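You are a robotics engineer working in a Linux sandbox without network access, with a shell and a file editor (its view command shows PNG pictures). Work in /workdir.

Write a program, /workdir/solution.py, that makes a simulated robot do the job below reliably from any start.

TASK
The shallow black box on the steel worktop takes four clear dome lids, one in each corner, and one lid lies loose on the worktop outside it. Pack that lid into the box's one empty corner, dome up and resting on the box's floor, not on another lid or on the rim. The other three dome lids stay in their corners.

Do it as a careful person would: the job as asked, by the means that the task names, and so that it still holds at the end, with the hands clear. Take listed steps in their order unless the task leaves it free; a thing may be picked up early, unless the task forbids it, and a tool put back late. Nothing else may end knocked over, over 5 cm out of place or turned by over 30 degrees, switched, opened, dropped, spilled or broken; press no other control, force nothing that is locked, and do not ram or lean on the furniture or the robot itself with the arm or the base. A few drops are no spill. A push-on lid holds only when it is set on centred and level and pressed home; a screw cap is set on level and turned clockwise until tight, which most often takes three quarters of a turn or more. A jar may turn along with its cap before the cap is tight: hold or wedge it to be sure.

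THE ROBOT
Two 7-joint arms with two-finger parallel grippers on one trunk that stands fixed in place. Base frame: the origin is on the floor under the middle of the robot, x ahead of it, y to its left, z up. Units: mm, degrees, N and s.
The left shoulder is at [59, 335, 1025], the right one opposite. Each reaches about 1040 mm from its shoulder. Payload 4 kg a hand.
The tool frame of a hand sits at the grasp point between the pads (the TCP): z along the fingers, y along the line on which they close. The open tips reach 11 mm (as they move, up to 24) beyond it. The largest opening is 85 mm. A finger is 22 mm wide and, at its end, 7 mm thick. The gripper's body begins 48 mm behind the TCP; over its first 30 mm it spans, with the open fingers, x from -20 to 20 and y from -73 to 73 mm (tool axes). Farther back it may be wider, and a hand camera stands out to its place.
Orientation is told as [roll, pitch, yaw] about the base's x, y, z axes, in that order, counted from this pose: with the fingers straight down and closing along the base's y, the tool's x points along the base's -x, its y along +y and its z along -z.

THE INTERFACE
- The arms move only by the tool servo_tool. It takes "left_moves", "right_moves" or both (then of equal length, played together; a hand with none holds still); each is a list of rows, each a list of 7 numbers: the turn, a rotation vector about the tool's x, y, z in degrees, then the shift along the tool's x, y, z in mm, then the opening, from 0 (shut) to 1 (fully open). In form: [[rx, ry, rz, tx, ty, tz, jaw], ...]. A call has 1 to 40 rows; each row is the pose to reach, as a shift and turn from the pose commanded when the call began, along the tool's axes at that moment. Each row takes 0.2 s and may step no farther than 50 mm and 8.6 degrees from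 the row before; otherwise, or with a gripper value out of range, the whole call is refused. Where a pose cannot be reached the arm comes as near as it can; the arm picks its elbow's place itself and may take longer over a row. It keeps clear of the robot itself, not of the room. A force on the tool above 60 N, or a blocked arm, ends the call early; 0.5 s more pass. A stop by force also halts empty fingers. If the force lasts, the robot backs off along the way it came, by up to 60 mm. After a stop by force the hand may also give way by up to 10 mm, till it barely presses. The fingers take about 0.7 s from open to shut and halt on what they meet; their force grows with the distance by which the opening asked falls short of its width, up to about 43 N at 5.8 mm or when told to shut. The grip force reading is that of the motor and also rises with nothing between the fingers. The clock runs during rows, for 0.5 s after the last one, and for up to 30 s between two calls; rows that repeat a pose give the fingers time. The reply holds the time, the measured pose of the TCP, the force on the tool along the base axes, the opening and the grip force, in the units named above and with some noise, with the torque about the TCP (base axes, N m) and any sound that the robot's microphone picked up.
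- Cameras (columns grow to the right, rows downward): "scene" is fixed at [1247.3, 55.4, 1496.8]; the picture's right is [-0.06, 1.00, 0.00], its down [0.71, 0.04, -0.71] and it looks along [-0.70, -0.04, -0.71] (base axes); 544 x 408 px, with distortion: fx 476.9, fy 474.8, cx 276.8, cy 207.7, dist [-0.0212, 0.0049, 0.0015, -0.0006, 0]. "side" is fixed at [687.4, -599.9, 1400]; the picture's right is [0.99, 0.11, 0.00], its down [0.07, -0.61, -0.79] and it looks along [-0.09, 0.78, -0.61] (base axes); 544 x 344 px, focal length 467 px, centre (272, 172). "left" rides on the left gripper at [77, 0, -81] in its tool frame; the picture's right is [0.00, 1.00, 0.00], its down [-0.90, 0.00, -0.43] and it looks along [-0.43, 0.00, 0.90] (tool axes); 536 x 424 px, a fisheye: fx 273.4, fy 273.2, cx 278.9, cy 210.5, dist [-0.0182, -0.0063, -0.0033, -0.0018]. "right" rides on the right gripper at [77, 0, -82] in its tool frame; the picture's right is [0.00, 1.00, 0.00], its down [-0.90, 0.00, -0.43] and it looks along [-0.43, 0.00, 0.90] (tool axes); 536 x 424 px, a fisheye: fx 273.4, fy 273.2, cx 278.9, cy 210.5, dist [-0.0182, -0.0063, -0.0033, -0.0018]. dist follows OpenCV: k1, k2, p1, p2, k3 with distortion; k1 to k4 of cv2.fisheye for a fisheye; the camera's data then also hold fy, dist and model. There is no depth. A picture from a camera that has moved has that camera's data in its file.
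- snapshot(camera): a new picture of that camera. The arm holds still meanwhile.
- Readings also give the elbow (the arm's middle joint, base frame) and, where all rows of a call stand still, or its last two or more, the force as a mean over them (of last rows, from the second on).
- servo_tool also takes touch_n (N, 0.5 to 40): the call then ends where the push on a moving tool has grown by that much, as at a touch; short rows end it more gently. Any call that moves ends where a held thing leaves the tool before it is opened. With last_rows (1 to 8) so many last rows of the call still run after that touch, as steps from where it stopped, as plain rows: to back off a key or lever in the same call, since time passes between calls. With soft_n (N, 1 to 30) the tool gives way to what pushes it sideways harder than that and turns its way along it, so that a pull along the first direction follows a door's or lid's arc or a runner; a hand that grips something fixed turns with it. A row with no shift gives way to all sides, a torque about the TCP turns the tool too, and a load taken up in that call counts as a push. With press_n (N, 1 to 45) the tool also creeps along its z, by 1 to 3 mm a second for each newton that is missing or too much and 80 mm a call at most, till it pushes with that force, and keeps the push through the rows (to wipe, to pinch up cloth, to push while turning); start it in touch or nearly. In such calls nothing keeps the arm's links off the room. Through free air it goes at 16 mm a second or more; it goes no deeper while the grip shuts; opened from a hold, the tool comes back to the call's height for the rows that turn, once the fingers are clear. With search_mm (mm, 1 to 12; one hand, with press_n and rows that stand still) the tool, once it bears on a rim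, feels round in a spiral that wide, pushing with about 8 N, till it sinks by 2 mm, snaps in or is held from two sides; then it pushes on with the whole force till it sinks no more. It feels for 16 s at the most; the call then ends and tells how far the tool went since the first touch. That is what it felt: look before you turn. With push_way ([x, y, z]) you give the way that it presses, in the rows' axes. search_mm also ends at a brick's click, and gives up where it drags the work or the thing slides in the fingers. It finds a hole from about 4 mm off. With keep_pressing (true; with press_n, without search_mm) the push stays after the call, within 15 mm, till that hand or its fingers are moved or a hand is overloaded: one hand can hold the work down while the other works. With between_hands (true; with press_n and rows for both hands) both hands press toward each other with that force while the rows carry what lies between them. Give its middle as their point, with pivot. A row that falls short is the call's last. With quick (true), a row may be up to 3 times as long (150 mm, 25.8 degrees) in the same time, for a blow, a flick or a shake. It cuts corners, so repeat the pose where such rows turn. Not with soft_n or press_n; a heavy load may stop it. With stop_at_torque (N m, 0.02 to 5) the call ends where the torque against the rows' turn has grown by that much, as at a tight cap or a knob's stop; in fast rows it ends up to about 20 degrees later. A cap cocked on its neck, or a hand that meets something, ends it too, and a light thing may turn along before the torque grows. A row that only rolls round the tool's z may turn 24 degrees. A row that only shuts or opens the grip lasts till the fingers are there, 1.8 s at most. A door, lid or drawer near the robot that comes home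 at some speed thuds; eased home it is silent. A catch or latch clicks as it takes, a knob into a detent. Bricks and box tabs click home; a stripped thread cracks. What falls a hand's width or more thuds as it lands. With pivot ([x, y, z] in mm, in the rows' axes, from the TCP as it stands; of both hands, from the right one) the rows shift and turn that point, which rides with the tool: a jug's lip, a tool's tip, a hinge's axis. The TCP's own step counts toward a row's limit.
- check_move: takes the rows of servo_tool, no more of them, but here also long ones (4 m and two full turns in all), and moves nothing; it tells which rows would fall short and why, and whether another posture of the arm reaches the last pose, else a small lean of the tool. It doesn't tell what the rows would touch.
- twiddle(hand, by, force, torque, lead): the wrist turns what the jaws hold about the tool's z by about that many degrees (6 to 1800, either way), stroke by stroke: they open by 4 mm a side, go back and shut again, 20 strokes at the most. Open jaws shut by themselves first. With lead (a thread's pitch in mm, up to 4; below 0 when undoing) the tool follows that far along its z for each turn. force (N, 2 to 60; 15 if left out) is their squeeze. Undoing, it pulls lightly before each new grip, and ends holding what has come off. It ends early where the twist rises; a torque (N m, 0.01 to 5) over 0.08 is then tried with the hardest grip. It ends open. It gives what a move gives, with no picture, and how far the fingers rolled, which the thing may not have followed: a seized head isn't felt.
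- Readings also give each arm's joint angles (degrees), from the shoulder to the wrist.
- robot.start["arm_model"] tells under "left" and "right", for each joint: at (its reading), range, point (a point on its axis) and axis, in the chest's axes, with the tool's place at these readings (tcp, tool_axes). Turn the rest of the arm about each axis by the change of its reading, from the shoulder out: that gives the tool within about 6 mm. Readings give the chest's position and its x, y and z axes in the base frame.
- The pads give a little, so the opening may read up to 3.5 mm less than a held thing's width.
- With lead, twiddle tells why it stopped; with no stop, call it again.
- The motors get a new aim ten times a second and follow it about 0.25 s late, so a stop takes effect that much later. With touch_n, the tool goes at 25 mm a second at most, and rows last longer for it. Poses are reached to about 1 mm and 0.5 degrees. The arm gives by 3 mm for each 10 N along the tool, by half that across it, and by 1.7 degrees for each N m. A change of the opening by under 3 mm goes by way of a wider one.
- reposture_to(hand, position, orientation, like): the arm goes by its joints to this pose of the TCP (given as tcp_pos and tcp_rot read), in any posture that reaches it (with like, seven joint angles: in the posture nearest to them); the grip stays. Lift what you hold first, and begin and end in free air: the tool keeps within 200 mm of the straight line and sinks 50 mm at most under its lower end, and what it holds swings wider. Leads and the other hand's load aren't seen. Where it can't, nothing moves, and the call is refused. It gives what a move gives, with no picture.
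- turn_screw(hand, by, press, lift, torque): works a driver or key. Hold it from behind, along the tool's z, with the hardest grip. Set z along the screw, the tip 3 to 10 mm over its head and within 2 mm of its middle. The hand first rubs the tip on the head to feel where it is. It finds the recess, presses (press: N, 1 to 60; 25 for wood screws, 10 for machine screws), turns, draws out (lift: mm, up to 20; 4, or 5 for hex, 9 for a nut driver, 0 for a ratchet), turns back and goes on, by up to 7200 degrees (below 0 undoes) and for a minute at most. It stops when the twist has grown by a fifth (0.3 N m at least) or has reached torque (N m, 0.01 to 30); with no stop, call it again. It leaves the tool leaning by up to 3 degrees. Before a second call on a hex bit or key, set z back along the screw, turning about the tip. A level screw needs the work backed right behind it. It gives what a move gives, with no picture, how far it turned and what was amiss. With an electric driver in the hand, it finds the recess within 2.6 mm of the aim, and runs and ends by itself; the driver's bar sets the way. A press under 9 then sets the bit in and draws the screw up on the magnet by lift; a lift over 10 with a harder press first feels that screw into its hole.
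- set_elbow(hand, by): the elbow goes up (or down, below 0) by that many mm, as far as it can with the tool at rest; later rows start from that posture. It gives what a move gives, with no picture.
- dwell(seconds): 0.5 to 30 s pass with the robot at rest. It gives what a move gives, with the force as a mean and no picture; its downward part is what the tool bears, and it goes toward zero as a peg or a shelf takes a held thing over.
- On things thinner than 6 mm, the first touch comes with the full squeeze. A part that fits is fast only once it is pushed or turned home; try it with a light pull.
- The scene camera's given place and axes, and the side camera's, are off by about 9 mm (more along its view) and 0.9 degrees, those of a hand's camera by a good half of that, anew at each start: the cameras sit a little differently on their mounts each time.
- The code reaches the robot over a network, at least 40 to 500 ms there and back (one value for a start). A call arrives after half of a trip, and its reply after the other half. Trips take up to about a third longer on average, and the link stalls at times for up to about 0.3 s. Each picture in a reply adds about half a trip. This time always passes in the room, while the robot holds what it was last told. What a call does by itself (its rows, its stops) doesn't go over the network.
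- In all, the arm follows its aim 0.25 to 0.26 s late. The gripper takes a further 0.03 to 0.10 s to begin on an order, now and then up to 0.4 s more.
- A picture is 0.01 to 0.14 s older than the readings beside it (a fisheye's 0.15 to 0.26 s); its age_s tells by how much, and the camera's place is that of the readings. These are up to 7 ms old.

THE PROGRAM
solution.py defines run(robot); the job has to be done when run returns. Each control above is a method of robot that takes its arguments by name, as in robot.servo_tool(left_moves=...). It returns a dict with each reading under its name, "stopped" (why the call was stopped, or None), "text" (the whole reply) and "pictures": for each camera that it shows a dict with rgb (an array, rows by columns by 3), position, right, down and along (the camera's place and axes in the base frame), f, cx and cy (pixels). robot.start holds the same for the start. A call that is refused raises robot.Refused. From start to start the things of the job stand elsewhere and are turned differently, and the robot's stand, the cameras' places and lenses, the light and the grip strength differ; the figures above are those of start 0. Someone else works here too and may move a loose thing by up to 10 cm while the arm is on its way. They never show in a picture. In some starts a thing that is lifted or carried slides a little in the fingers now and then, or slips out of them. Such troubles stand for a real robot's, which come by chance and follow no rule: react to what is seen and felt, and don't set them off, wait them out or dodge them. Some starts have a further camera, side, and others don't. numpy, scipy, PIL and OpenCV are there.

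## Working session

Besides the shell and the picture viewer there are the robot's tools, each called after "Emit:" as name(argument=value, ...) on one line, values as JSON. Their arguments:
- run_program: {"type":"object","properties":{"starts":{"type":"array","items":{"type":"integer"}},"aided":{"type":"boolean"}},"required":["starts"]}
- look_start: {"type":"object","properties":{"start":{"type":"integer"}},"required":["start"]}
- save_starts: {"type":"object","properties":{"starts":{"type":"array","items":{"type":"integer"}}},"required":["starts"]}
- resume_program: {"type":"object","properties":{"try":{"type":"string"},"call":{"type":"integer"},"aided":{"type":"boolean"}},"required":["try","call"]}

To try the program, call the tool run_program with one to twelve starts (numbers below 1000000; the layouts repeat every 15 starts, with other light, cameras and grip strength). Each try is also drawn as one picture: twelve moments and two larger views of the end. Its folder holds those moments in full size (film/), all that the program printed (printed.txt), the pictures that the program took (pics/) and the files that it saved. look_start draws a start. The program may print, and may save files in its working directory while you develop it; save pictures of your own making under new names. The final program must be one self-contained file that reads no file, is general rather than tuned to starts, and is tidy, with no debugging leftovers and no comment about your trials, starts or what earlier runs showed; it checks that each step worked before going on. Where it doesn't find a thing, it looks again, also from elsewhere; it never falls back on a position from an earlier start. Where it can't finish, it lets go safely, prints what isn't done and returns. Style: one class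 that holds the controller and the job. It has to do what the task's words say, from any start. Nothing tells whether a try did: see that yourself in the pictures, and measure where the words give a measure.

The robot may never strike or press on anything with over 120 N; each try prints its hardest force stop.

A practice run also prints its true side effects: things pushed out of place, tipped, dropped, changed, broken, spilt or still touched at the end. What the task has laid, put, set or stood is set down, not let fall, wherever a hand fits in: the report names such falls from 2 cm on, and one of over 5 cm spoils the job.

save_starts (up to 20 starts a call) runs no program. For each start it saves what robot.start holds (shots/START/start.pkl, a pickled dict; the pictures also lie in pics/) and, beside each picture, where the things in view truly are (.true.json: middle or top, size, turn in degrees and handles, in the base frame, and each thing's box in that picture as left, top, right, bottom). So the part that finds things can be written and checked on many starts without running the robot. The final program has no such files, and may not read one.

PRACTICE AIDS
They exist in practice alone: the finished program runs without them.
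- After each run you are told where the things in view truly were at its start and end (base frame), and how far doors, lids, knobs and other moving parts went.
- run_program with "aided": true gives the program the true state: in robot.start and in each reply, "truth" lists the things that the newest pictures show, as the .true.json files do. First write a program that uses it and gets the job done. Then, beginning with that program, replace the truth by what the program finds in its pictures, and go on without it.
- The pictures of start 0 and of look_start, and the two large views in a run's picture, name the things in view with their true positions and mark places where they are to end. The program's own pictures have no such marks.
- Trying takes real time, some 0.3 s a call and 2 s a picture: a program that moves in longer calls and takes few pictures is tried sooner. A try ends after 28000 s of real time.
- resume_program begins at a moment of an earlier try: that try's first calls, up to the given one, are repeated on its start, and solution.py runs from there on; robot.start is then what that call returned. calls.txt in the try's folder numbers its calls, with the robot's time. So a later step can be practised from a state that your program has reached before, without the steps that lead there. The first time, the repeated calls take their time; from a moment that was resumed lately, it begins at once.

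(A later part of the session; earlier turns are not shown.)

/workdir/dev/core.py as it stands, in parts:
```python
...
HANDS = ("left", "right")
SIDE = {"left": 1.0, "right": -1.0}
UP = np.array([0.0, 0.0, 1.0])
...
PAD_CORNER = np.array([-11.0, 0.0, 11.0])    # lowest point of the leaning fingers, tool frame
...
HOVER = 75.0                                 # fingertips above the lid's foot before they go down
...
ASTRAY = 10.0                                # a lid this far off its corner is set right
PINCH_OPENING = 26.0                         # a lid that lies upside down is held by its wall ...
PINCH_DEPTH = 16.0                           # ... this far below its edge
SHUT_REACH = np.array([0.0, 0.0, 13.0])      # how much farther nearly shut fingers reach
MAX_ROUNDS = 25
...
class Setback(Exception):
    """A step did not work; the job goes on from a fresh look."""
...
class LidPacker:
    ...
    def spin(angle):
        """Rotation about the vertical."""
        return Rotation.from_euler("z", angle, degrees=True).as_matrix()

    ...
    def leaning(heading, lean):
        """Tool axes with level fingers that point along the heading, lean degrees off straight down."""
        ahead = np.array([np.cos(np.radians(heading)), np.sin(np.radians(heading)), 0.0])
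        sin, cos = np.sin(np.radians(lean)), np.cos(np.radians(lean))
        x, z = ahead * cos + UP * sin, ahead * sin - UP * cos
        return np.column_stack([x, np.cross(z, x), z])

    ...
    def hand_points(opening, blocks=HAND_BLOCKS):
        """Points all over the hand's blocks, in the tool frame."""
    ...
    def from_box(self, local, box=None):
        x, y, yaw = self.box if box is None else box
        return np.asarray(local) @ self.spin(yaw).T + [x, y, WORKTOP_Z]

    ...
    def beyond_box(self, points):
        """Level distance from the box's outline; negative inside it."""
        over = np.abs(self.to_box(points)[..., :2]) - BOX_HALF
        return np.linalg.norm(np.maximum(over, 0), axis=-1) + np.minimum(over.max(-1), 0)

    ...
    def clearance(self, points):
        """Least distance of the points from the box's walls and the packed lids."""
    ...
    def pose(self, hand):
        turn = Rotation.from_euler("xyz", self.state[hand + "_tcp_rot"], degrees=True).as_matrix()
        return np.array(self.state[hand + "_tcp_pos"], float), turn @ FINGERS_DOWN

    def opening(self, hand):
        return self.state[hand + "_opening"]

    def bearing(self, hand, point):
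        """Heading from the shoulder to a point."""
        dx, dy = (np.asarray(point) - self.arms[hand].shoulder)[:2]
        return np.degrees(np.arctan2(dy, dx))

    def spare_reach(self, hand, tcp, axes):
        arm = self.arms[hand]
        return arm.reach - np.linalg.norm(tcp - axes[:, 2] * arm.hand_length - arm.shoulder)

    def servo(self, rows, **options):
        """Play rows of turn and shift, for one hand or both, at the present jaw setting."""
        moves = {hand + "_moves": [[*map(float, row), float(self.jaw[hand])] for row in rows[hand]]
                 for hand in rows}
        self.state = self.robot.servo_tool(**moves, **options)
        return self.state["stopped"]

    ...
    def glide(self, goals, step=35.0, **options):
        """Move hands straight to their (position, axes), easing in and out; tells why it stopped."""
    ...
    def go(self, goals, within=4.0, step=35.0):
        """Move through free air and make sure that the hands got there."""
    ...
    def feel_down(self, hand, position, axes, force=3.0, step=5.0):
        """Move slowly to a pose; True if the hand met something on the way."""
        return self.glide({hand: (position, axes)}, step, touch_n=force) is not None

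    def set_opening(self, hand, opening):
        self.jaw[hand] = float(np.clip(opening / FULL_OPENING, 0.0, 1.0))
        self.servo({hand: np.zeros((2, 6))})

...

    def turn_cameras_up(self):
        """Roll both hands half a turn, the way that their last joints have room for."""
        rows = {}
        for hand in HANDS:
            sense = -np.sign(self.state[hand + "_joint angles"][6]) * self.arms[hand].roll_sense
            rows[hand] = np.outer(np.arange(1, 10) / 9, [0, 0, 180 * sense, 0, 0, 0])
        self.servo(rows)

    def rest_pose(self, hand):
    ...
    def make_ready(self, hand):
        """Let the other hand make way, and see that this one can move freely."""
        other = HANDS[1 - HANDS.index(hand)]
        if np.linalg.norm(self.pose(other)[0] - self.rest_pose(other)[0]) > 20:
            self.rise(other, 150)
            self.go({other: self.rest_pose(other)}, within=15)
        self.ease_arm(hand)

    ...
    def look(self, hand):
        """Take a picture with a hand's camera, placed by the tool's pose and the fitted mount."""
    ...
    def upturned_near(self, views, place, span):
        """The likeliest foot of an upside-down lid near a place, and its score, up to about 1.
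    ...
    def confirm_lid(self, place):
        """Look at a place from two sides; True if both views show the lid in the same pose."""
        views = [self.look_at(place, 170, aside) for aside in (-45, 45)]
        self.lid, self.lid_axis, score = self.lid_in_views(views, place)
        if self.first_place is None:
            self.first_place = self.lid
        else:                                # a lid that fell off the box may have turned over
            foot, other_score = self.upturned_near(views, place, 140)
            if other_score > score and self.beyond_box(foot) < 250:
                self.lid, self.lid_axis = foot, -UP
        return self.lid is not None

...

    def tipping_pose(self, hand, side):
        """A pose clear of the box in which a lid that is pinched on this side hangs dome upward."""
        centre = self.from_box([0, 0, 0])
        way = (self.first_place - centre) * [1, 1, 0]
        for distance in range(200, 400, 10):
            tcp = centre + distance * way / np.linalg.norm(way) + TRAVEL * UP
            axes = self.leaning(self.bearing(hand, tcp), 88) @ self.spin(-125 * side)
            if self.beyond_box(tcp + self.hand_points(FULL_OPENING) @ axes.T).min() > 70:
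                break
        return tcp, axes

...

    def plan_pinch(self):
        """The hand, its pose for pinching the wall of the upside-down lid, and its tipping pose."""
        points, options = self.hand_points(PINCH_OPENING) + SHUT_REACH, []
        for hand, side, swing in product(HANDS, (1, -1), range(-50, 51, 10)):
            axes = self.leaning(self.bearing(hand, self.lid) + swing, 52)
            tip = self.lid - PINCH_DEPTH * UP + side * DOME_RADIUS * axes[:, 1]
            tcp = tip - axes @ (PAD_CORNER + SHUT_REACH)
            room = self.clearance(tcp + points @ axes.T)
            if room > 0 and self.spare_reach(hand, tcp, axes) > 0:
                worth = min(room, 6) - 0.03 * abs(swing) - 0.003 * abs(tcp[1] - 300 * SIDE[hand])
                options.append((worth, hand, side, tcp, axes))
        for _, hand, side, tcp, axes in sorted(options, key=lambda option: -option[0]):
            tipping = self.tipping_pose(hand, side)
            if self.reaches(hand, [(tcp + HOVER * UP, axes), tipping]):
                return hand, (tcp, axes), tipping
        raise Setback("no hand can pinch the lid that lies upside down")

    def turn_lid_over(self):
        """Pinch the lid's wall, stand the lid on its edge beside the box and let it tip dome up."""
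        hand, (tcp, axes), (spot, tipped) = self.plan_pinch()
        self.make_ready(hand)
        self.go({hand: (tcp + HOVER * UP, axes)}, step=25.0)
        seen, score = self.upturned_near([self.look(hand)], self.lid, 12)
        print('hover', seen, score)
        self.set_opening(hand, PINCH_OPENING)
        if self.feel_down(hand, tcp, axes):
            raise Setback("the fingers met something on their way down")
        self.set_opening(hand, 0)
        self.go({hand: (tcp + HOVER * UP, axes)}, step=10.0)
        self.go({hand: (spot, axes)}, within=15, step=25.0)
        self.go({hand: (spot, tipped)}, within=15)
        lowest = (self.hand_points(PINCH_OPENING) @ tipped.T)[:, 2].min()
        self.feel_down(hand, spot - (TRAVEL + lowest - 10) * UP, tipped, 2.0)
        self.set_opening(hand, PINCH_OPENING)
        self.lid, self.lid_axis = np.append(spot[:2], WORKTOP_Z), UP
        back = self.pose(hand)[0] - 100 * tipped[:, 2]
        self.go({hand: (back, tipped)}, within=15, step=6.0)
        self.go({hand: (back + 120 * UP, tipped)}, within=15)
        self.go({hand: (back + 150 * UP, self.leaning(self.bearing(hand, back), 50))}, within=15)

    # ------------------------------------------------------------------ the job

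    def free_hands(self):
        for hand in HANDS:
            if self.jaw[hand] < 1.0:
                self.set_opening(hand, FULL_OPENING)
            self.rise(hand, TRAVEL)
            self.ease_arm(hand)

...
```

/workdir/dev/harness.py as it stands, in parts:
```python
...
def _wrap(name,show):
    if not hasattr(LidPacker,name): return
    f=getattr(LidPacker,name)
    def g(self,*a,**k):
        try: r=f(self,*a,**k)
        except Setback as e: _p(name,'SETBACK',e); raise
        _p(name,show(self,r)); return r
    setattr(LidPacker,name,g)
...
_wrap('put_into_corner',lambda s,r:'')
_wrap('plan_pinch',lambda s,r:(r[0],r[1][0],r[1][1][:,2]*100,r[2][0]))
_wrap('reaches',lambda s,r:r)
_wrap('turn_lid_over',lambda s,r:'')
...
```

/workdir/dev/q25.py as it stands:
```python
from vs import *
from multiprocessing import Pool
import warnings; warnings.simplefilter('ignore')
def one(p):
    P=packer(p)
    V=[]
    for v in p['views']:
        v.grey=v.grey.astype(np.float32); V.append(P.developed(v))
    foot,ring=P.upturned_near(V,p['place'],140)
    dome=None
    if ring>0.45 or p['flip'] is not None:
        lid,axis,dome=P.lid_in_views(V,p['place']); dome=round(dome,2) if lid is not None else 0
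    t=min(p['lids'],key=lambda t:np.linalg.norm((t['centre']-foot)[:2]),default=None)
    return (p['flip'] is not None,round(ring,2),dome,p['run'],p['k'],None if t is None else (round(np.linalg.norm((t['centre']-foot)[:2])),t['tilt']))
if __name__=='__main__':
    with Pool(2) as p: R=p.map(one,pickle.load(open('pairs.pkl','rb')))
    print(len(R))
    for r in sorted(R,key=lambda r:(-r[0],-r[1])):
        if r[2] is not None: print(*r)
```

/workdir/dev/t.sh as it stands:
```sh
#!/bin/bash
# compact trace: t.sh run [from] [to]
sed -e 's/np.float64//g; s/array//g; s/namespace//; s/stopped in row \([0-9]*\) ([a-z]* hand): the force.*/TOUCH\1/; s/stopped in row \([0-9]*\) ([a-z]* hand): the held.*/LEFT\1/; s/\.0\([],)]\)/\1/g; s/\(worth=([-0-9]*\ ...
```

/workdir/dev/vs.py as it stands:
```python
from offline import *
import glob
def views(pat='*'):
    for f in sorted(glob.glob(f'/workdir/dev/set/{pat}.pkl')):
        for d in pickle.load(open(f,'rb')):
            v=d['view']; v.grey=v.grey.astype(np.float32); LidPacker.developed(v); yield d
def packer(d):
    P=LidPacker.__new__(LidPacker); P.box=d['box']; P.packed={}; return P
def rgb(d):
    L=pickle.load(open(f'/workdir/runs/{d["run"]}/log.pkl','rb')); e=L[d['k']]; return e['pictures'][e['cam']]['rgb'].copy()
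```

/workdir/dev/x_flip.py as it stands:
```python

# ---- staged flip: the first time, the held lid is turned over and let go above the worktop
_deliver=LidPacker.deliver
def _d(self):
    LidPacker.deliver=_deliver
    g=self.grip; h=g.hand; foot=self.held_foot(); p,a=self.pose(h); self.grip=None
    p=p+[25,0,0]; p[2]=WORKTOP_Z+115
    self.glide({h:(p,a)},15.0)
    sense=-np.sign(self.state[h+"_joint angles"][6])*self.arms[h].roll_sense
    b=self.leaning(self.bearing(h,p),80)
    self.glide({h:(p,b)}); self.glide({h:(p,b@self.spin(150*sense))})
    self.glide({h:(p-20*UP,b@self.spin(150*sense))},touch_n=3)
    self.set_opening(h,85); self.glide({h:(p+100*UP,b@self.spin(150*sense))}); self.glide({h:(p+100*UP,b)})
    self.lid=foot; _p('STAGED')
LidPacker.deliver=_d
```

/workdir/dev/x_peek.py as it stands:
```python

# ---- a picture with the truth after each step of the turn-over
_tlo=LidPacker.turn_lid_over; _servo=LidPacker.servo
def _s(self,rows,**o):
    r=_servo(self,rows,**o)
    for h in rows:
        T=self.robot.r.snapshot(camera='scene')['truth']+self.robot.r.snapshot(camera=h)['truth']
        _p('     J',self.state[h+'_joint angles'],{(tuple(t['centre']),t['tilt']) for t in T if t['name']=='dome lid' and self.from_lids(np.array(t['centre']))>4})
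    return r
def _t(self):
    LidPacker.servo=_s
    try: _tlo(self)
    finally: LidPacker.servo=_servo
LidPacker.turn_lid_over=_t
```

```bash
cd /workdir/dev && python3 - <<'E'
import re
s=open('q25.py').read()
s=s.replace("    V=[]\n","    V=[]; F=[np.array([*t['centre'][:2],803.]) for t in p['lids'] if t['tilt']<3 and t['centre'][2]==825]\n    P.packed=dict(enumerate(F[:3] or [P.from_box([0,0,3])]))\n")
open('q25.py','w').write(s)
E
time python3 q25.py
```

```text
170
True 1.05 0 020_start4 13 (1, 180)
True 1.03 0 023_start118 23 (1, 180)
True 1.03 0.66 023_start118 56 (1, 180)
True 1.0 0 020_start2 37 (1, 180)
True 1.0 0 023_start118 13 (0, 180)
True 0.95 0.6 023_start133 35 (0, 180)
True 0.91 0 020_start14 30 (2, 180)
True 0.91 0 020_start4 23 (1, 180)
True 0.91 0.51 023_start133 47 (2, 180)
True 0.9 0 028_start195 17 (2, 180)
True 0.87 0 023_start133 53 (1, 180)
True 0.83 0 020_start14 18 (2, 180)
True 0.78 0 028_start195 31 (1, 180)
True 0.76 0.58 023_start133 29 (0, 180)
True 0.76 0 028_start195 12 (1, 180)
True 0.67 0 020_start8 12 (0, 180)
True 0.65 0 020_start1 16 (0, 180)
False 0.65 0 020_start2 25 (2, 180)
False 0.62 0.84 020_start5 24 (12, 31)
False 0.59 0.64 020_start0 19 (8, 34)
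False 0.57 0.59 020_start2 12 (8, 29)
False 0.53 0.52 024_start133 20 (9, 35)
False 0.52 0 024_start133 16 (9, 35)
False 0.5 0.71 020_start7 12 (11, 28)
False 0.48 0.94 022_start12 5 (8, 0)
False 0.47 0.97 019_start13 11 (14, 0)
False 0.47 1.03 023_start116 5 (8, 0)
False 0.46 1.02 024_start116 5 (8, 0)
False 0.45 0.79 022_start0 13 (11, 27)
real	1m4.244s
user	1m51.495s
sys	0m1.434s
```

```bash
cd /workdir/dev && python3 - <<'E'
s=open('core.py').read()
a=s.index("    def tipping_pose(self, hand, side):"); b=s.index("    # ------------------------------------------------------------------ the job")
new='''    def plan_pinch(self):
        """The hand, the side of the upside-down lid on which it pinches the wall, and its pose."""
        points, options = self.hand_points(PINCH_OPENING) + SHUT_REACH, []
        for hand, side, swing in product(HANDS, (1, -1), range(-40, 41, 8)):
            heading = self.bearing(hand, self.lid) - swing * SIDE[hand]
            axes = self.leaning(heading, PINCH_LEAN)
            tip = self.lid + self.spin(heading) @ (PINCH_POINT * [1, -side, 1])
            tcp = tip - axes @ (PAD_CORNER + SHUT_REACH)
            room = self.clearance(tcp + points @ axes.T)
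            if room > 0 and self.spare_reach(hand, tcp + HOVER * UP, axes) > 0 < self.spare_reach(hand, tcp, axes):
                options.append((min(room, 6) - 0.03 * abs(swing - 16) - 0.003 * abs(tcp[1] - 300 * SIDE[hand]), hand, side, tcp, axes))
        if not options:
            raise Setback("no hand can pinch the lid that lies upside down")
        return max(options, key=lambda option: option[0])[1:]

    def tipping_place(self, hand, side):
        """Where on the bare worktop, and with which heading, a hand can stand the pinched lid up."""
        centre = self.from_box([0, 0, 0])
        way = (self.first_place - centre) / np.linalg.norm(self.first_place - centre)
        for distance in range(180, 400, 10):
            spot = centre + distance * way
            heading = self.bearing(hand, spot) - TIPPING_SWING * SIDE[hand]
            floor = spot + np.array([[30, 0, 0], [-90, -side * 30, 0], [-160, -side * 30, 0]]) @ self.spin(heading).T
            if np.all(self.beyond_box(floor) > [80, 50, 40]):
                break
        return spot, heading

    def turn_lid_over(self):
        """Pinch the lid's wall, stand the lid on its edge beside the box and let it tip dome up."""
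        hand, side, tcp, axes = self.plan_pinch()
        self.make_ready(hand)
        self.go({hand: (tcp + HOVER * UP, axes)}, step=25.0)
        seen, score = self.upturned_near([self.look(hand)], self.lid, 12)
        if score < 0.5 or np.linalg.norm(seen - self.lid) > 5:
            raise Setback("the lid is no longer under the hand")
        self.set_opening(hand, PINCH_OPENING)
        if self.feel_down(hand, tcp, axes):
            raise Setback("the fingers met something on their way down")
        self.set_opening(hand, 0)
        self.go({hand: (tcp + HOVER * UP, axes)}, step=10.0)
        if self.opening(hand) < 1.2:
            raise Setback("the pinch does not hold the lid")
        spot, heading = self.tipping_place(hand, side)
        upright = self.leaning(heading, TIPPING_LEAN)
        tipped = upright @ self.spin(-TIPPING_ROLL * side)
        high = spot + 40 * side * tipped[:, 1] * [1, 1, 0] + 125 * UP
        self.go({hand: (high, self.leaning(heading, PINCH_LEAN))}, within=15, step=25.0)
        halfway = upright @ self.spin(100 * self.roomy_roll(hand))
        for axes in (halfway, tipped):
            self.glide({hand: (high, axes)})
        self.feel_down(hand, high - 95 * UP, tipped, 5.0)
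        self.set_opening(hand, PINCH_OPENING)
        self.lid, self.lid_axis = spot, UP
        back = self.pose(hand)[0] - 60 * tipped[:, 2]
        self.glide({hand: (back, tipped)}, step=6.0)
        for axes in (tipped, halfway, self.leaning(heading, PINCH_LEAN)):
            self.glide({hand: (back + 90 * UP, axes)})

'''
s=s[:a]+new+s[b:]
s=s.replace('''PINCH_OPENING = 26.0                         # a lid that lies upside down is held by its wall ...
PINCH_DEPTH = 16.0                           # ... this far below its edge
''','''PINCH_OPENING = 26.0                         # a lid that lies upside down is held by its wall, with
PINCH_POINT = np.array([8.0, 41.0, -15.0])   # the fingertips this far ahead, aside and down
PINCH_LEAN = 60
TIPPING_LEAN = 72
TIPPING_ROLL = 155
TIPPING_SWING = 35
''')
s=s.replace('''    def turn_cameras_up(self):
        """Roll both hands half a turn, the way that their last joints have room for."""
        rows = {}
        for hand in HANDS:
            sense = -np.sign(self.state[hand + "_joint angles"][6]) * self.arms[hand].roll_sense
            rows[hand] = np.outer(np.arange(1, 10) / 9, [0, 0, 180 * sense, 0, 0, 0])
        self.servo(rows)
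''','''    def roomy_roll(self, hand):
        """The way round the tool's z, 1 or -1, in which the last joint has more room."""
        return -np.copysign(1, self.state[hand + "_joint angles"][6]) * self.arms[hand].roll_sense

    def turn_cameras_up(self):
        roll = np.outer(np.arange(1, 10) / 9, [0, 0, 180, 0, 0, 0])
        self.servo({hand: roll * self.roomy_roll(hand) for hand in HANDS})
''')
s=s.replace("if other_score > score and self.beyond_box(foot) < 250:","if other_score > max(score, 0.6) and self.beyond_box(foot) < 250:")
open('core.py','w').write(s)
h=open('harness.py').read()
h=h.replace("_wrap('plan_pinch',lambda s,r:(r[0],r[1][0],r[1][1][:,2]*100,r[2][0]))\n_wrap('reaches',lambda s,r:r)","_wrap('plan_pinch',lambda s,r:(r[0],r[1],r[2],r[3][:,2]*100))\n_wrap('tipping_place',lambda s,r:r)\n_wrap('upturned_near',lambda s,r:r)")
open('harness.py','w').write(h)
E
python3 - <<'E'
import sys; sys.path.insert(0,'/workdir/dev')
from core import *
np.set_printoptions(precision=1,suppress=True)
P=LidPacker
for side in (1,-1):
  for l1,l2,phi in ((60,72,155),(60,72,145),(60,68,165),(60,76,145),(60,80,135),(66,72,155)):
    a=P.leaning(0,l1); lid=np.array([0,0,44.]); tip=lid+PINCH_POINT*[1,-side,1]; tcp=tip-a@(PAD_CORNER+SHUT_REACH)
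    off=(lid-tcp)@a; ax=-UP@a
    b=P.leaning(0,l2)@P.spin(-phi*side); c=b@off; n=b@ax; th=np.degrees(np.arccos(n[2]))
    cam=np.array(list(product((60,97),(-22,22),(-95,-70))))@b.T
    print(side,l1,l2,phi,'y',a[:,1],'tilt %.0f'%th,'foot',c,'axis',n,'lid low %.0f'%(c[2]-44.5*np.sin(np.radians(th))),'cam low %.0f'%cam[:,2].min(),cam.mean(0),b[:,1])
E
```

```text
1 60 72 155 y [ 0. -1.  0.] tilt 54 foot [  4.3 -38.  -17.7] axis [ 0.7 -0.4  0.6] lid low -54 cam low -71 [-100.4   33.2  -42.2] [0.1 0.9 0.4]
1 60 72 145 y [ 0. -1.  0.] tilt 59 foot [  2.3 -34.7 -23.8] axis [ 0.7 -0.5  0.5] lid low -62 cam low -66 [-98.3  45.  -35.7] [0.2 0.8 0.5]
1 60 68 165 y [ 0. -1.  0.] tilt 54 foot [  5.6 -40.1 -11.6] axis [ 0.8 -0.2  0.6] lid low -48 cam low -66 [-104.9   20.3  -39.4] [0.1 1.  0.2]
1 60 76 145 y [ 0. -1.  0.] tilt 55 foot [  4.  -34.7 -23.5] axis [ 0.7 -0.5  0.6] lid low -60 cam low -72 [-95.6  45.  -42.4] [0.1 0.8 0.6]
1 60 80 135 y [ 0. -1.  0.] tilt 59 foot [  4.6 -30.4 -28.8] axis [ 0.6 -0.6  0.5] lid low -67 cam low -71 [-90.9  55.5 -40.3] [0.1 0.7 0.7]
1 66 72 155 y [ 0. -1.  0.] tilt 49 foot [  4.9 -37.4 -19.3] axis [ 0.6 -0.4  0.7] lid low -53 cam low -71 [-100.4   33.2  -42.2] [0.1 0.9 0.4]
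-1 60 72 155 y [ 0. -1.  0.] tilt 54 foot [  4.3  38.  -17.7] axis [0.7 0.4 0.6] lid low -54 cam low -71 [-100.4  -33.2  -42.2] [-0.1  0.9 -0.4]
-1 60 72 145 y [ 0. -1.  0.] tilt 59 foot [  2.3  34.7 -23.8] axis [0.7 0.5 0.5] lid low -62 cam low -66 [-98.3 -45.  -35.7] [-0.2  0.8 -0.5]
-1 60 68 165 y [ 0. -1.  0.] tilt 54 foot [  5.6  40.1 -11.6] axis [0.8 0.2 0.6] lid low -48 cam low -66 [-104.9  -20.3  -39.4] [-0.1  1.  -0.2]
-1 60 76 145 y [ 0. -1.  0.] tilt 55 foot [  4.   34.7 -23.5] axis [0.7 0.5 0.6] lid low -60 cam low -72 [-95.6 -45.  -42.4] [-0.1  0.8 -0.6]
-1 60 80 135 y [ 0. -1.  0.] tilt 59 foot [  4.6  30.4 -28.8] axis [0.6 0.6 0.5] lid low -67 cam low -71 [-90.9 -55.5 -40.3] [-0.1  0.7 -0.7]
-1 66 72 155 y [ 0. -1.  0.] tilt 49 foot [  4.9  37.4 -19.3] axis [0.6 0.4 0.7] lid low -53 cam low -71 [-100.4  -33.2  -42.2] [-0.1  0.9 -0.4]
```

```bash
cd /workdir && sed -i 's/\[-90, -side \* 30, 0\], \[-160, -side \* 30, 0\]/[-100, side * 70, 0], [-160, side * 70, 0]/' dev/core.py && cat dev/core.py dev/harness.py dev/x_flip.py dev/x_peek.py > solution.py && python3 -c "import solution"
```

```text
(no output)
```

Emit:
run_program(starts=[199,198], aided=true)

```text
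start 199: the program ran to its end; ended at 1881 s after 1096 calls; force stops 0; side effects: none; picture: runs/033_start199/film.png
truly, at the start (base frame, mm): dome lid middle [777.0, -207.0, 822.0], turned 65.0 degrees; lid caddy middle [792.0, 77.0, 818.0], turned 6.0 degrees; dome lid middle [732.0, 120.0, 825.0], turned 6.0 degrees
truly, at the end (base frame, mm): dome lid middle [876.0, -116.0, 822.0], turned -7.0 degrees; lid caddy middle [792.0, 77.0, 818.0], turned 6.0 degrees; dome lid middle [732.0, 120.0, 825.0], turned 6.0 degrees
truly, parts that move: kettle switch turns from 0 (shut) to 14 (open) degrees: 0 at the start, 0 to 0 on the way, 0 at the end; kettle lid turns from 0 (shut) to 82 (open) degrees: -0 at the start, -0 to -0 on the way, -0 at the end; right bar fridge door turns from 0 (shut) to 105 (open) degrees: 0 at the start, 0 to 0 on the way, 0 at the end; top bar cabinet drawer slides from 0 (shut) to 475 (open) mm: 0 at the start, 0 to 0 on the way, 0 at the end
Setback: the loose lid was not found
Setback: the loose lid was not found
Setback: the loose lid was not found
Setback: the loose lid was not found
Setback: the loose lid was not found
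Setback: the loose lid was not found
Setback: the loose lid was not found
Not done: the box does not hold a lid in each corner.

start 198: the program ran to its end; ended at 566 s after 219 calls; force stops 0; side effects: none; picture: runs/033_start198/film.png
truly, at the start (base frame, mm): dome lid middle [766.0, -25.0, 822.0], turned -31.0 degrees; lid caddy middle [808.0, 373.0, 818.0], turned 120.0 degrees; dome lid middle [737.0, 395.0, 825.0], turned 120.0 degrees; dome lid middle [793.0, 300.0, 825.0], turned 120.0 degrees; dome lid middle [824.0, 446.0, 825.0], turned 120.0 degrees; coffee cup middle [811.0, -537.0, 834.0], turned -178.0 degrees
truly, at the end (base frame, mm): dome lid middle [728.0, -40.0, 822.0], turned 68.0 degrees; lid caddy middle [808.0, 373.0, 818.0], turned 120.0 degrees; dome lid middle [737.0, 395.0, 825.0], turned 120.0 degrees; dome lid middle [793.0, 300.0, 825.0], turned 120.0 degrees; dome lid middle [824.0, 446.0, 825.0], turned 120.0 degrees; coffee cup middle [811.0, -537.0, 834.0], turned -178.0 degrees
truly, parts that move: kettle switch turns from 0 (shut) to 14 (open) degrees: 0 at the start, 0 to 0 on the way, 0 at the end; kettle lid turns from 0 (shut) to 82 (open) degrees: -0 at the start, -0 to -0 on the way, -0 at the end
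Setback: the loose lid was not found
Setback: the loose lid was not found
Setback: the loose lid was not found
Setback: the loose lid was not found
Setback: the loose lid was not found
Setback: the loose lid was not found
Setback: the loose lid was not found
Not done: the box does not hold a lid in each corner.
```

```bash
cd /workdir && dev/t.sh 033_start199 28 85 | cut -c1-170; echo ======; dev/t.sh 033_start198 20 50 | cut -c1-170
```

```text
 #28 t71.5 right 6 [802.2, -300.1, 1015.1] [70.5, -58.3, -70.5] op 85.3 0.0 F [-0.8, -0.5, -0.2] 
 #29 t79.0 right 34 [802.9, -298.1, 1015.3] [2.2, 80.2, -175.5] op 85.3 0.2 F [-0.2, 0.1, 0] 
STAGED
work_round False
 #30 t83.7 right 13 [520.7, -399.5, 1078.3] [-0.2, 30, 179.9] op 85.3 0.1 F [0.4, -0.3, 0.1] 
 #31 t97.3 REPOSTURE right [520.2, -400.1, 1079.5] [-0.1, 29.8, 179.9] [66.6, 16.8, 99.9, 107.6, -39.3, 54, 47.6] None
 #32 t101.1 left 15 [717.8, 101.2, 1019.2] [0.3, 32, 160.8] op 85.2 0.0 F [0.2, 0.3, -0.1] 
 #33 snap left pic10 [([772, -280, 822], 180, 800)]
view_box_from_above (True, ([791.6, 76.2, 6.5]), {0: ([55.7, 50.3, 3. ]), 1: ([-55.4, 50.8, 3. ]), 3: ([ 55.7, -50.5, 3. ])})
 #34 t106.4 left 15 [521.1, 400.4, 1081.1] [0, 29.9, 179.5] op 85.2 0.2 F [0.4, 0.7, 0.2] 
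 #35 t109.1 right 10 [716.4, -347.7, 970.2] [-0.1, 32, -177.5] op 85.3 0.1 F [-0.1, 0.2, 0.3] 
 #36 snap right pic11 [([772, -280, 822], 180, 800)]
 #37 t111.5 right 5 [712.3, -257.5, 969.1] [0, 32.1, -177] op 85.3 0.0 F [0.2, -0.5, -1.5] 
 #38 snap right pic12 [([772, -280, 822], 180, 800)]
upturned_near (([ 773. , -279.6, 844. ]), (1.0448662971486344))
confirm_lid (([ 773. , -279.6, 844. ]), ([ -0., -0., -100.]))
plan_pinch ('right', 1, ([ 780.4, -320.5, 850.5]), ([ 81.2, 30. , -50. ]))
 #39 t118.0 right 9 [781.1, -321, 926.8] [0.6, 60, -159.2] op 85.3 0.1 F [-0.5, -0.7, -0.8] 
 J [18.7, 50.9, 47.1, 101.2, -124, 57.4, 120.9] {((772, -280, 822), 180)}
 #40 snap right pic13 [([772, -280, 822], 180, 800)]
upturned_near (([ 772. , -279.6, 844. ]), (0.5713521095880215))
 #41 t121.0 right 2 [780.9, -320.8, 926.9] [0.5, 60, -159.3] op 25.5 0.0 F [0, -0.5, 0.3] 
 J [18.7, 50.9, 47.1, 101.2, -124, 57.4, 120.9] {((772, -280, 822), 180)}
 #42 t126.6 right 21 [780.2, -320.9, 850.6] [0.5, 60, -159.3] op 25.5 0.0 F [-0.8, 0.2, 0.5] 
 J [17.2, 59.9, 44.3, 101.9, -133.7, 61.7, 128.5] {((772, -280, 822), 180)}
 #43 t128.8 right 2 [780.8, -319.4, 853.4] [-1, 60.6, -160.6] op 5.2 34.5 F [0.5, -0.7, 3.1] 
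 J [16.9, 59.8, 44, 101.8, -133.8, 62.3, 128.2] {((773, -280, 822), 177)}
 #44 t132.4 right 11 [780.6, -320.4, 923.2] [0.5, 59.6, -159.4] op 4.2 34.1 F [0.4, 0.8, 0.2] 
 J [18.7, 51.1, 46.8, 101.1, -123.8, 56.9, 120.9] {((772, -284, 888), 172)}
tipping_place (([ 782.4, -133.6, 800. ]), (50.36344073342108))
 #45 t136.3 right 13 [757.8, -106.8, 924.4] [0.1, 59.8, -129.2] op 4.2 34.4 F [0.1, -0.8, -0.3] 
 J [24.6, 53.1, 40.3, 89.7, -110.5, 65.2, 120.4] {((732, -80, 890), 172), ((732, -80, 889), 172)}
 #46 t142.3 right 23 [757.4, -106.4, 924.4] [-72, -9.3, 137] op 4.2 34.4 F [0.5, -0.1, -0.1] 
 J [12.1, 53.7, 20.3, 94.5, -120.2, 65.7, 41.2] {((763, -67, 957), 98)}
 #47 t148.4 right 24 [757.9, -106.7, 924.7] [51.9, -59.2, -5.7] op 4.2 34.6 F [0.8, 0.8, -0.3] 
 J [0.1, 52.3, 0.8, 93.4, -113.7, 53.7, -58.4] {((808, -117, 927), 49)}
 #48 t154.8 right 26 [758, -105.7, 840.5] [53.1, -59.7, -6.7] op 4.2 34.3 F [-0.1, 0.6, 0.9] TOUCH24
 J [0.2, 62.7, 0.9, 91.7, -119.5, 58.4, -48.8] {((809, -113, 847), 46)}
 #49 t157.0 right 2 [758.1, -105.7, 840.9] [53.2, -59.7, -6.8] op 26.3 0.1 F [-0.1, 0.1, 0.9] 
 J [0.2, 62.7, 0.9, 91.7, -119.5, 58.4, -48.7] {((808, -124, 843), 39)}
 #50 t161.3 right 15 [721.4, -149.8, 859.5] [52.2, -59.7, -6] op 26.3 0.0 F [0.1, 0.5, 0.1] 
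 J [-4.3, 58.1, 2.1, 100, -116.3, 62.3, -46.2] {((777, -141, 846), 52)}
 #51 t163.7 right 5 [721.8, -150, 949] [52.4, -59.2, -5.8] op 26.3 0.0 F [0.7, 0.3, 0.3] 
 J [-4.8, 47.2, 1.7, 100.3, -109.4, 58, -58] {((729, -151, 823), 176), ((732, -148, 823), 173)}
 #52 t169.9 right 24 [722.2, -149.5, 949.7] [-71.7, -9.7, 137.3] op 26.3 0.1 F [-0.9, 0.2, -0.7] 
 J [5.4, 47.9, 17.3, 100.9, -113.6, 67.2, 43] {((731, -151, 822), 180)}
 #53 t175.8 right 23 [721.4, -149.2, 950] [0.7, 59.9, -129.3] op 26.3 0.0 F [0.7, 0.2, -0.3] 
 J [17.6, 44.9, 33.1, 97.3, -104.4, 63, 126.1] {((731, -151, 822), 180)}
turn_lid_over 
work_round False
 #54 t177.9 right 2 [721.4, -149.3, 949.9] [0.6, 59.9, -129.4] op 85.0 0.0 F [-0.9, -0.1, 0] 
 #55 t179.3 right 3 [722.3, -149.8, 964.6] [0.6, 59.9, -129.3] op 85.0 0.1 F [0.8, 0.7, 0.6] 
 #56 t182.8 right 14 [519.7, -400.3, 1080.2] [-0.1, 30, 179.9] op 85.0 0.1 F [0.1, 0.2, 0.5] 
 #57 t186.7 left 15 [719.8, 102.2, 1019.9] [0.2, 31.9, 160.4] op 85.2 0.1 F [-0.5, 0.5, -0.9] 
 #58 snap left pic14 [([731, -151, 822], 180, 800)]
view_box_from_above (True, ([791.6, 76.1, 6.5]), {0: ([55.6, 50.1, 3. ]), 1: ([-55.4, 50.8, 3. ]), 3: ([ 55.7, -50.5, 3. ])})
 #59 t191.7 left 15 [519.4, 399.4, 1080.5] [-0.2, 30.3, -179.9] op 85.2 0.1 F [0.7, 0.3, -0.5] 
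 #60 t195.1 right 13 [737.1, -193, 969.1] [0.3, 32.1, -164.7] op 85.0 0.1 F [-0.7, 0.1, -0.4] 
 #61 snap right pic15 [([731, -151, 822], 180, 800)]
 #62 t197.5 right 5 [712.2, -106.5, 970.1] [-0.2, 32, -164.5] op 85.0 0.1 F [0.6, -0.3, 1.5] 
 #63 snap right pic16 [([731, -151, 822], 180, 800)]
upturned_near (([ 732.4, -149.6, 844. ]), (0.8914017419303343))
confirm_lid (([ 732.4, -149.6, 844. ]), ([ -0., -0., -100.]))
plan_pinch ('right', 1, ([ 747.4, -188.5, 850.5]), ([ 74.1, 44.8, -50. ]))
 #64 t203.8 right 8 [748.1, -189, 926.5] [-0.3, 59.7, -149] op 85.0 0.1 F [0.6, -0.1, 0.5] 
 J [22.1, 45.2, 33.9, 104.3, -122.9, 50.5, 129.3] {((731, -151, 822), 180)}
 #65 snap right pic17 [([731, -151, 822], 180, 800)]
upturned_near (([ 731.4, -150.6, 844. ]), (0.5367355932998045))
 #66 t206.8 right 2 [748, -188.8, 926.4] [-0.3, 59.7, -149.1] op 26.6 0.1 F [0.5, -1, 0.7] 
 J [22.2, 45.1, 33.9, 104.3, -122.8, 50.5, 129.3] {((731, -151, 822), 180)}
 #67 t212.4 right 21 [747.6, -187.6, 850.1] [0.3, 60, -148.5] op 26.6 0.1 F [0.1, 0, -1.1] 
 J [21.8, 55, 33, 105.3, -133.6, 57, 138.4] {((731, -151, 822), 180)}
 #68 t214.6 right 2 [747.8, -185, 855.8] [-1.2, 60.6, -149.6] op 3.4 33.4 F [-1.7, 1.4, 6.4] 
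 J [21.4, 54.5, 32.7, 105.1, -132.9, 57.4, 137.7] {((736, -149, 823), 174)}
 #69 t218.1 right 11 [747.6, -189.9, 920.1] [1.1, 59.8, -147.8] op 1.6 30.9 F [0.1, 0.5, -0.7] 
 J [22.7, 46.1, 34.6, 104.9, -124.6, 51.3, 131] {((738, -159, 879), 162)}
 #70 t220.0 right 3 [747.7, -189.1, 925.1] [0.3, 59.8, -148.9] op 1.6 30.8 F [-0.1, -0.3, 0.5] 
 J [22.8, 45.4, 34.5, 104.8, -124, 50.7, 129.9] {((738, -157, 885), 163)}
tipping_place (([ 782.4, -133.7, 800. ]), (50.36207778720589))
 #71 t222.6 right 6 [757.3, -106.9, 925] [0.2, 59.9, -129.2] op 1.6 30.8 F [0.1, -0.1, -0.9] 
 J [19.5, 50.5, 30.6, 89.7, -107, 59.1, 123.1] {((737, -80, 885), 163)}
 #72 t228.5 right 23 [757.9, -106.3, 924.5] [-72, -9.9, 136.9] op 1.6 30.9 F [-0.5, 0.7, 0.1] 
 J [6.2, 52.8, 10.6, 94, -117.3, 60.2, 44] {((763, -62, 952), 106)}
 #73 t234.6 right 24 [757.5, -106.2, 925.3] [51.5, -59.6, -5] op 1.6 31.0 F [-0.5, -0.7, 0.1] 
 J [-5, 52.8, -7.5, 93.1, -111.2, 48.8, -55.4] {((809, -110, 931), 46)}
 #74 t240.9 right 26 [758.7, -105.9, 840.7] [53.2, -60.1, -6.7] op 1.6 30.6 F [0, -0.2, 2.5] TOUCH25
 J [-4.5, 63.3, -6.6, 91.5, -117.6, 53.8, -45] {((810, -110, 847), 45)}
 #75 t243.0 right 2 [758, -106.3, 839.5] [53.4, -59.7, -6.9] op 26.1 0.0 F [-0.3, 0.4, -0.3] 
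 J [-4.6, 63.3, -6.6, 91.5, -117.3, 53.7, -45.4] {((810, -123, 842), 37)}
 #76 t247.2 right 14 [721.8, -149.7, 859.2] [52.4, -59.7, -6.1] op 26.1 0.1 F [-1.2, -0.7, 0.4] 
 J [-9.3, 58.6, -5.5, 99.6, -114.3, 57.3, -43.5] {((786, -137, 845), 47), ((787, -137, 845), 47)}
 #77 t249.5 right 5 [721.7, -149.3, 948.3] [52, -59.3, -5.8] op 26.1 0.1 F [-0.7, 0.3, -0.9] 
 J [-9.7, 47.4, -6.4, 100.5, -108.4, 52.8, -55.3] {((837, -106, 822), 180)}
 #78 t255.7 right 24 [721.2, -151.4, 947.4] [-71.8, -9.7, 137.2] op 26.1 0.0 F [-0.4, 0.1, -0.4] 
 J [-0.3, 47.5, 8.7, 100.9, -111.8, 62.5, 46] {((837, -106, 822), 180)}
 #79 t261.6 right 23 [722.2, -150.3, 947.9] [0.4, 59.8, -129.6] op 26.1 0.0 F [-0.6, -0.6, -0.6] 
 J [11.3, 43.2, 22.8, 96.9, -101.2, 56.9, 127.6] {((837, -106, 822), 180)}
turn_lid_over 
work_round False
 #80 t264.0 right 2 [722.2, -149.5, 947.3] [0.4, 59.8, -129.2] op 85.1 0.2 F [0, 0.1, 0.6] 
 #81 t265.2 right 3 [721.9, -149.9, 966.1] [0.4, 59.8, -129.2] op 85.1 0.1 F [0.3, -0.5, 0.3] 
 #82 t268.8 right 14 [520.3, -400.3, 1079.2] [-0.2, 30, 179.5] op 85.1 0.0 F [0.5, -0.2, -0.2] 
 #83 t272.6 left 15 [718.4, 101.8, 1019.6] [0.2, 31.9, 160.8] op 85.2 0.0 F [0.7, -0.4, 0] 
 #84 snap left pic18 [([837, -106, 822], 180, 800)]
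view_box_from_above (True, ([791.6, 76.4, 6.6]), {0: ([55.7, 50.2, 3. ]), 1: ([-55.4, 50.8, 3. ]), 3: ([ 55.7, -50.4, 3. ])})
 #85 t277.7 left 15 [521.1, 400.3, 1079.7] [-0.3, 30.2, 179.5] op 85.2 0.1 F [0.2, 0, 0] 
======
 #20 t57.0 left 12 [768.1, -26.6, 825.9] [0.2, 29.9, 155] op 85.0 0.2 F [0.2, -0.4, -0.2] 
 #21 t58.5 left 2 [768.1, -26.8, 826.4] [0.3, 29.9, 155] op 79.5 30.9 F [-0.1, 0.2, -0.5] 
pick_up (hand='left', lean=30, height=11, spot=None, worth=(0.2), heading=-25, offset=([-16.1, -0. , 21.2]), width=79.5, droop=(0))
 #22 t61.2 left 9 [795.1, -28.5, 915.3] [0.2, 29.9, 155] op 79.5 30.6 F [0.3, -0.6, 0.3] 
 #23 t66.7 left 12 [791.6, -26.5, 915] [-0.6, 80.1, 153.3] op 79.5 30.5 F [-0.2, -0.1, -0.2] 
 #24 t74.4 left 34 [794.2, -26.5, 914.9] [-70.6, -58.1, 47.2] op 79.5 30.7 F [0.3, 0.6, 0.1] 
 #25 t76.3 left 3 [793.5, -25.6, 894.8] [-70, -58.7, 46.2] op 79.5 31.1 F [0.5, -0.6, -0.7] 
 #26 t77.8 left 2 [793.5, -25.7, 894.9] [-70, -58.7, 46.2] op 85.2 0.0 F [0, 0.9, -0.7] 
 #27 t79.8 left 6 [791.6, -26.7, 1015.3] [-71, -58.6, 47.1] op 85.2 0.0 F [0.3, 0.1, -0.8] 
 #28 t87.4 left 34 [793.7, -27.1, 1014.8] [0.2, 79.9, 154.2] op 85.2 0.2 F [0.6, 0.4, -0.4] 
STAGED
work_round False
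 #29 t92.5 left 20 [520.2, 399, 1080.3] [0, 29.9, 179.9] op 85.2 0.1 F [-0.6, -0.3, 0.3] 
 #30 t100.0 REPOSTURE left [520.1, 400.2, 1080.1] [-0.1, 30.1, 179.9] [67.5, 16.5, 100.5, 107.9, -39.2, 53.3, 47.7] None
 #31 t102.9 left 10 [732.8, 370.2, 1016.6] [0.2, 31.9, -176.9] op 85.2 0.0 F [0.8, -0.5, -0.2] 
 #32 snap left pic9 [([728, -40, 822], 180, 800)]
view_box_from_above (True, ([808.3, 372.7, 120.4]), {0: ([55.6, 50.2, 3. ]), 1: ([-55.8, 50.2, 3. ]), 3: ([ 55.2, -50.6, 3. ])})
 #33 t107.3 left 10 [519.3, 396.6, 1080.9] [0, 30, 179.9] op 85.2 0.0 F [-0.3, -0.5, 0.3] 
 #34 t111.4 right 16 [729.3, -91.3, 969] [0.4, 32.1, -156.3] op 85.1 0.1 F [0.8, -0.3, -0.1] 
 #35 snap right pic10 [([728, -40, 822], 180, 800)]
 #36 t114.2 right 5 [692, -8.4, 972.1] [0.1, 32, -156.4] op 85.1 0.1 F [0, -0.5, 1] 
 #37 snap right pic11 [([728, -40, 822], 180, 800)]
upturned_near (([728. , -40.5, 844. ]), (0.881502272074911))
confirm_lid (None, ([ 0., 0., 100.]))
 #38 t121.0 left 11 [689.2, 230.1, 1081] [-0.1, 40.1, 179.9] op 85.2 0.0 F [0.6, 0.1, -0.4] 
 #38 t121.0 right 11 [693.1, -230.2, 1081.3] [-0.3, 39.4, -179.9] op 85.1 0.0 F [-0.3, 0, 0] 
 #39 snap left pic12 [([728, -40, 822], 180, 800)]
 #40 snap right pic13 [([728, -40, 822], 180, 800)]
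 #41 t127.9 left 6 [739.5, 141.9, 999.1] [0, 40.1, 180] op 85.2 0.0 F [-0.6, -0.2, 0.1] 
 #41 t127.9 right 6 [738.9, -138.9, 997.8] [0.2, 40.5, 179.9] op 85.1 0.1 F [-0.4, -1.2, 0.6] 
 #42 snap left pic14 [([728, -40, 822], 180, 800)]
 #43 snap right pic15 [([728, -40, 822], 180, 800)]
 #44 t136.1 left 12 [722.1, 419.7, 1020.8] [0.2, 39.7, -179.8] op 85.2 0.1 F [-0.4, 0.3, 0.4] 
 #44 t136.1 right 12 [721.4, -419.9, 1019.9] [-0.1, 39.9, 179.8] op 85.1 0.0 F [0.2, 0.1, 0.1] 
 #45 snap left pic16 [([728, -40, 822], 180, 800)]
 #46 snap right pic17 [([728, -40, 822], 180, 800)]
 #47 t143.6 left 9 [519.2, 399.7, 1079.4] [0.3, 30, -180] op 85.2 0.0 F [-0.3, -0.2, -0.5] 
 #48 t145.9 right 7 [762.7, -568.9, 968] [0, 31.8, 165.4] op 85.1 0.0 F [0.4, -0.2, -0.6] 
 #49 snap right pic18 [([728, -40, 822], 180, 800)]
 #50 t148.7 right 5 [785.8, -480.3, 972.3] [0.2, 32.1, 165.6] op 85.1 0.1 F [0.2, 0.4, 0] 
```

```bash
cd /workdir && dev/t.sh 033_start199 85 175 | grep -v "^ #.* t[0-9]" | grep -v snap | cut -c1-170 | head -90
```

```text
upturned_near (([ 838.4, -104.7, 844. ]), (0.6253201516372335))
confirm_lid (([ 838.4, -104.7, 844. ]), ([ -0., -0., -100.]))
plan_pinch ('right', 1, ([ 854.2, -143.2, 850.5]), ([ 73.2, 46.3, -50. ]))
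 J [-18.1, 61, -45.6, 77.8, -49.2, -2.8, 93.7] {((837, -106, 822), 180)}
upturned_near (([ 837.4, -105.7, 844. ]), (0.5831242889264381))
 J [-18.1, 61, -45.6, 77.8, -49.2, -2.8, 93.6] {((837, -106, 822), 180)}
 J [-21.9, 74.2, -56.5, 78.1, -40.1, -11.6, 98.7] {((837, -106, 822), 180)}
 J [-21.9, 74.1, -56.6, 78, -40.2, -11.4, 98.6] {((839, -106, 822), 179)}
 J [-17.7, 61, -45.4, 77.9, -49.1, -3.3, 93.7] {((838, -107, 893), 177)}
tipping_place (([ 782.4, -133.4, 800. ]), (50.38464141949689))
 J [-25.5, 60.1, -51.1, 87.8, -46.1, 8.8, 103.4] {((731, -77, 894), 177), ((731, -76, 894), 177)}
 J [-36.6, 87.6, -83.9, 91.9, -70.4, -12.7, 57.5] {((767, -70, 960), 94)}
 J [-34.2, 104.5, -106.6, 91.6, -71.2, -34.7, -29.4] {((807, -118, 923), 52)}
 J [-36, 110.3, -99.4, 91, -66, -26.8, -28.5] {((807, -116, 849), 48)}
 J [-35.9, 110.1, -99.3, 90.9, -66.6, -27, -28.5] {((805, -121, 844), 45), ((805, -122, 844), 45)}
 J [-43.9, 108.6, -98.5, 98.3, -70.9, -28.5, -26.8] {((832, -117, 824), 165), ((831, -118, 824), 170)}
 J [-42.5, 99.4, -104.3, 99.3, -75.6, -34, -32.1] {((829, -122, 822), 180)}
 J [-44.8, 86.4, -88.2, 99.3, -78.5, -16, 64.5] {((829, -122, 822), 180)}
 J [-40.8, 82.9, -94.1, 94.4, -92.2, -33.6, 173.7] {((829, -122, 822), 180)}
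turn_lid_over 
work_round False
view_box_from_above (True, ([791.5, 76. , 6.5]), {0: ([55.7, 50.3, 3. ]), 1: ([-55.5, 50.7, 3. ]), 3: ([ 55.8, -50.5, 3. ])})
upturned_near (([ 829.4, -121.4, 844. ]), (0.795788694740737))
confirm_lid (([ 829.4, -121.4, 844. ]), ([ -0., -0., -100.]))
plan_pinch ('right', 1, ([ 844.5, -160.2, 850.5]), ([ 74., 45., -50.]))
 J [25.4, 56.5, 42.5, 83, -118.8, 49.9, 109.1] {((829, -122, 822), 180)}
upturned_near (([ 828.4, -122.4, 844. ]), (0.574780757339309))
 J [25.5, 56.5, 42.5, 83, -118.8, 49.9, 109.1] {((829, -122, 822), 180)}
 J [24.9, 63.7, 40.5, 83.7, -128, 51.3, 117.7] {((829, -122, 822), 180)}
 J [24.7, 63.4, 40.4, 83.6, -127.7, 51.5, 117.4] {((830, -122, 822), 176)}
 J [25.4, 56.4, 41.8, 83.5, -119.5, 49.2, 110.8] {((832, -124, 888), 172)}
tipping_place (([ 782.4, -133.8, 800. ]), (50.35114669444715))
 J [24.7, 53, 40.2, 90.1, -110.9, 65.2, 120.7] {((734, -76, 890), 172)}
 J [12.1, 53.6, 20.5, 93.7, -118.9, 65.2, 40] {((768, -66, 955), 100), ((768, -65, 955), 101)}
 J [0.2, 52.4, 1.2, 93.5, -113.7, 54.4, -58.3] {((809, -113, 926), 51), ((809, -113, 925), 52)}
 J [0.3, 62.4, 1.2, 91.8, -119.5, 58.4, -49.2] {((812, -109, 846), 50)}
 J [0.3, 62.4, 1.2, 91.8, -119.5, 58.5, -49.1] {((807, -115, 843), 41)}
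 J [-4.1, 57.7, 2.3, 99.8, -115.9, 62, -47.5] {((774, -96, 826), 164), ((781, -94, 824), 168)}
 J [-4.4, 46.8, 1.8, 101, -110.6, 58, -57] {((779, -90, 822), 180)}
 J [6, 47.5, 18, 101.1, -113.8, 67, 42.6] {((779, -90, 822), 180)}
 J [17.6, 45, 33.4, 97.1, -104.2, 63.8, 126.1] {((779, -90, 822), 180)}
turn_lid_over 
work_round False
view_box_from_above (True, ([791.5, 76.2, 6.5]), {0: ([55.6, 50.2, 3. ]), 1: ([-55.4, 50.7, 3. ]), 3: ([ 55.6, -50.5, 3. ])})
upturned_near (([779.4, -89.8, 844. ]), (0.9460997351461673))
confirm_lid (([779.4, -89.8, 844. ]), ([ -0., -0., -100.]))
plan_pinch ('right', 1, ([ 796.7, -127.7, 850.5]), ([ 71.3, 49.2, -50. ]))
 J [21.5, 48.9, 26.6, 91.9, -119.5, 42.7, 123.9] {((779, -90, 822), 180)}
upturned_near (([778.4, -89.8, 844. ]), (0.6020465115450578))
 J [21.5, 48.9, 26.6, 91.9, -119.5, 42.7, 123.9] {((779, -90, 822), 180)}
 J [21.2, 57.3, 26.7, 92.1, -128.8, 47.7, 132.7] {((779, -90, 822), 180)}
 J [21.2, 57.2, 26.6, 92, -128.5, 47.5, 132.2] {((779, -92, 822), 178), ((779, -91, 822), 178)}
 J [21.9, 49, 27.2, 91.8, -119.2, 42.8, 123.4] {((780, -91, 894), 177)}
tipping_place (([ 782.4, -133.6, 800. ]), (50.36946255079083))
 J [16.9, 49.4, 25.6, 89.7, -105.3, 55.7, 124] {((731, -77, 894), 177)}
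 J [4, 52.5, 7.1, 93.7, -115.8, 58, 45.5] {((766, -70, 959), 94)}
 J [-7, 53.4, -10.6, 93.1, -110.8, 47.4, -54.2] {((806, -119, 923), 52)}
 J [-6.6, 62.5, -10.2, 91.6, -115.9, 50.5, -45.2] {((808, -117, 846), 51), ((808, -116, 846), 51)}
 J [-6.7, 62.5, -10.2, 91.6, -115.8, 50.6, -45.2] {((805, -121, 845), 46)}
 J [-11.6, 57.8, -9.2, 99.9, -113.1, 54.1, -43.4] {((828, -117, 825), 158), ((842, -123, 828), 148)}
 J [-12.4, 46.9, -10.3, 100.4, -107, 50.3, -55.2] {((825, -125, 822), 180)}
 J [-4, 46.6, 2.9, 100.7, -110.1, 59.1, 46.8] {((825, -125, 822), 180)}
 J [6.8, 41.8, 15.7, 96.1, -97.8, 53, 126.7] {((825, -125, 822), 180)}
turn_lid_over 
work_round False
view_box_from_above (True, ([791.6, 76.4, 6.6]), {0: ([55.9, 50.2, 3. ]), 1: ([-55.4, 50.9, 3. ]), 3: ([ 55.9, -50.6, 3. ])})
upturned_near (([ 825.4, -124.6, 844. ]), (0.8089591136153765))
confirm_lid (([ 825.4, -124.6, 844. ]), ([ -0., -0., -100.]))
plan_pinch ('right', 1, ([ 840.4, -163.4, 850.5]), ([ 74.1, 44.8, -50. ]))
 J [-22.1, 61.1, -49.4, 81.6, -49.5, -5.4, 96.3] {((825, -125, 822), 180)}
upturned_near (([ 824.4, -126.6, 844. ]), (0.5595613321191657))
 J [-22, 61.2, -49.4, 81.5, -49.5, -5.3, 96.2] {((825, -125, 822), 180)}
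 J [-25.4, 74.4, -58.7, 82.3, -36.2, -13.8, 96.4] {((825, -125, 822), 180)}
 J [-25.5, 74.3, -58.7, 82.2, -36.3, -13.6, 96.4] {((826, -125, 822), 179)}
 J [-22.2, 61.4, -50.2, 82.3, -45.1, -7.1, 92.1] {((826, -126, 894), 177)}
tipping_place (([ 782.4, -133.4, 800. ]), (50.37893504268193))
 J [-25.8, 60.5, -52, 87.8, -43, 8.1, 101.1] {((732, -77, 893), 177), ((731, -77, 893), 177)}
 J [-36.6, 86.9, -82.8, 91.9, -70.5, -11.5, 56.5] {((766, -70, 959), 94), ((766, -70, 958), 94)}
 J [-34.4, 104, -106.1, 92, -70.7, -34.5, -30.4] {((807, -118, 923), 52)}
 J [-36, 109.6, -98.7, 90.5, -67.4, -26, -27.8] {((809, -116, 848), 49)}
```

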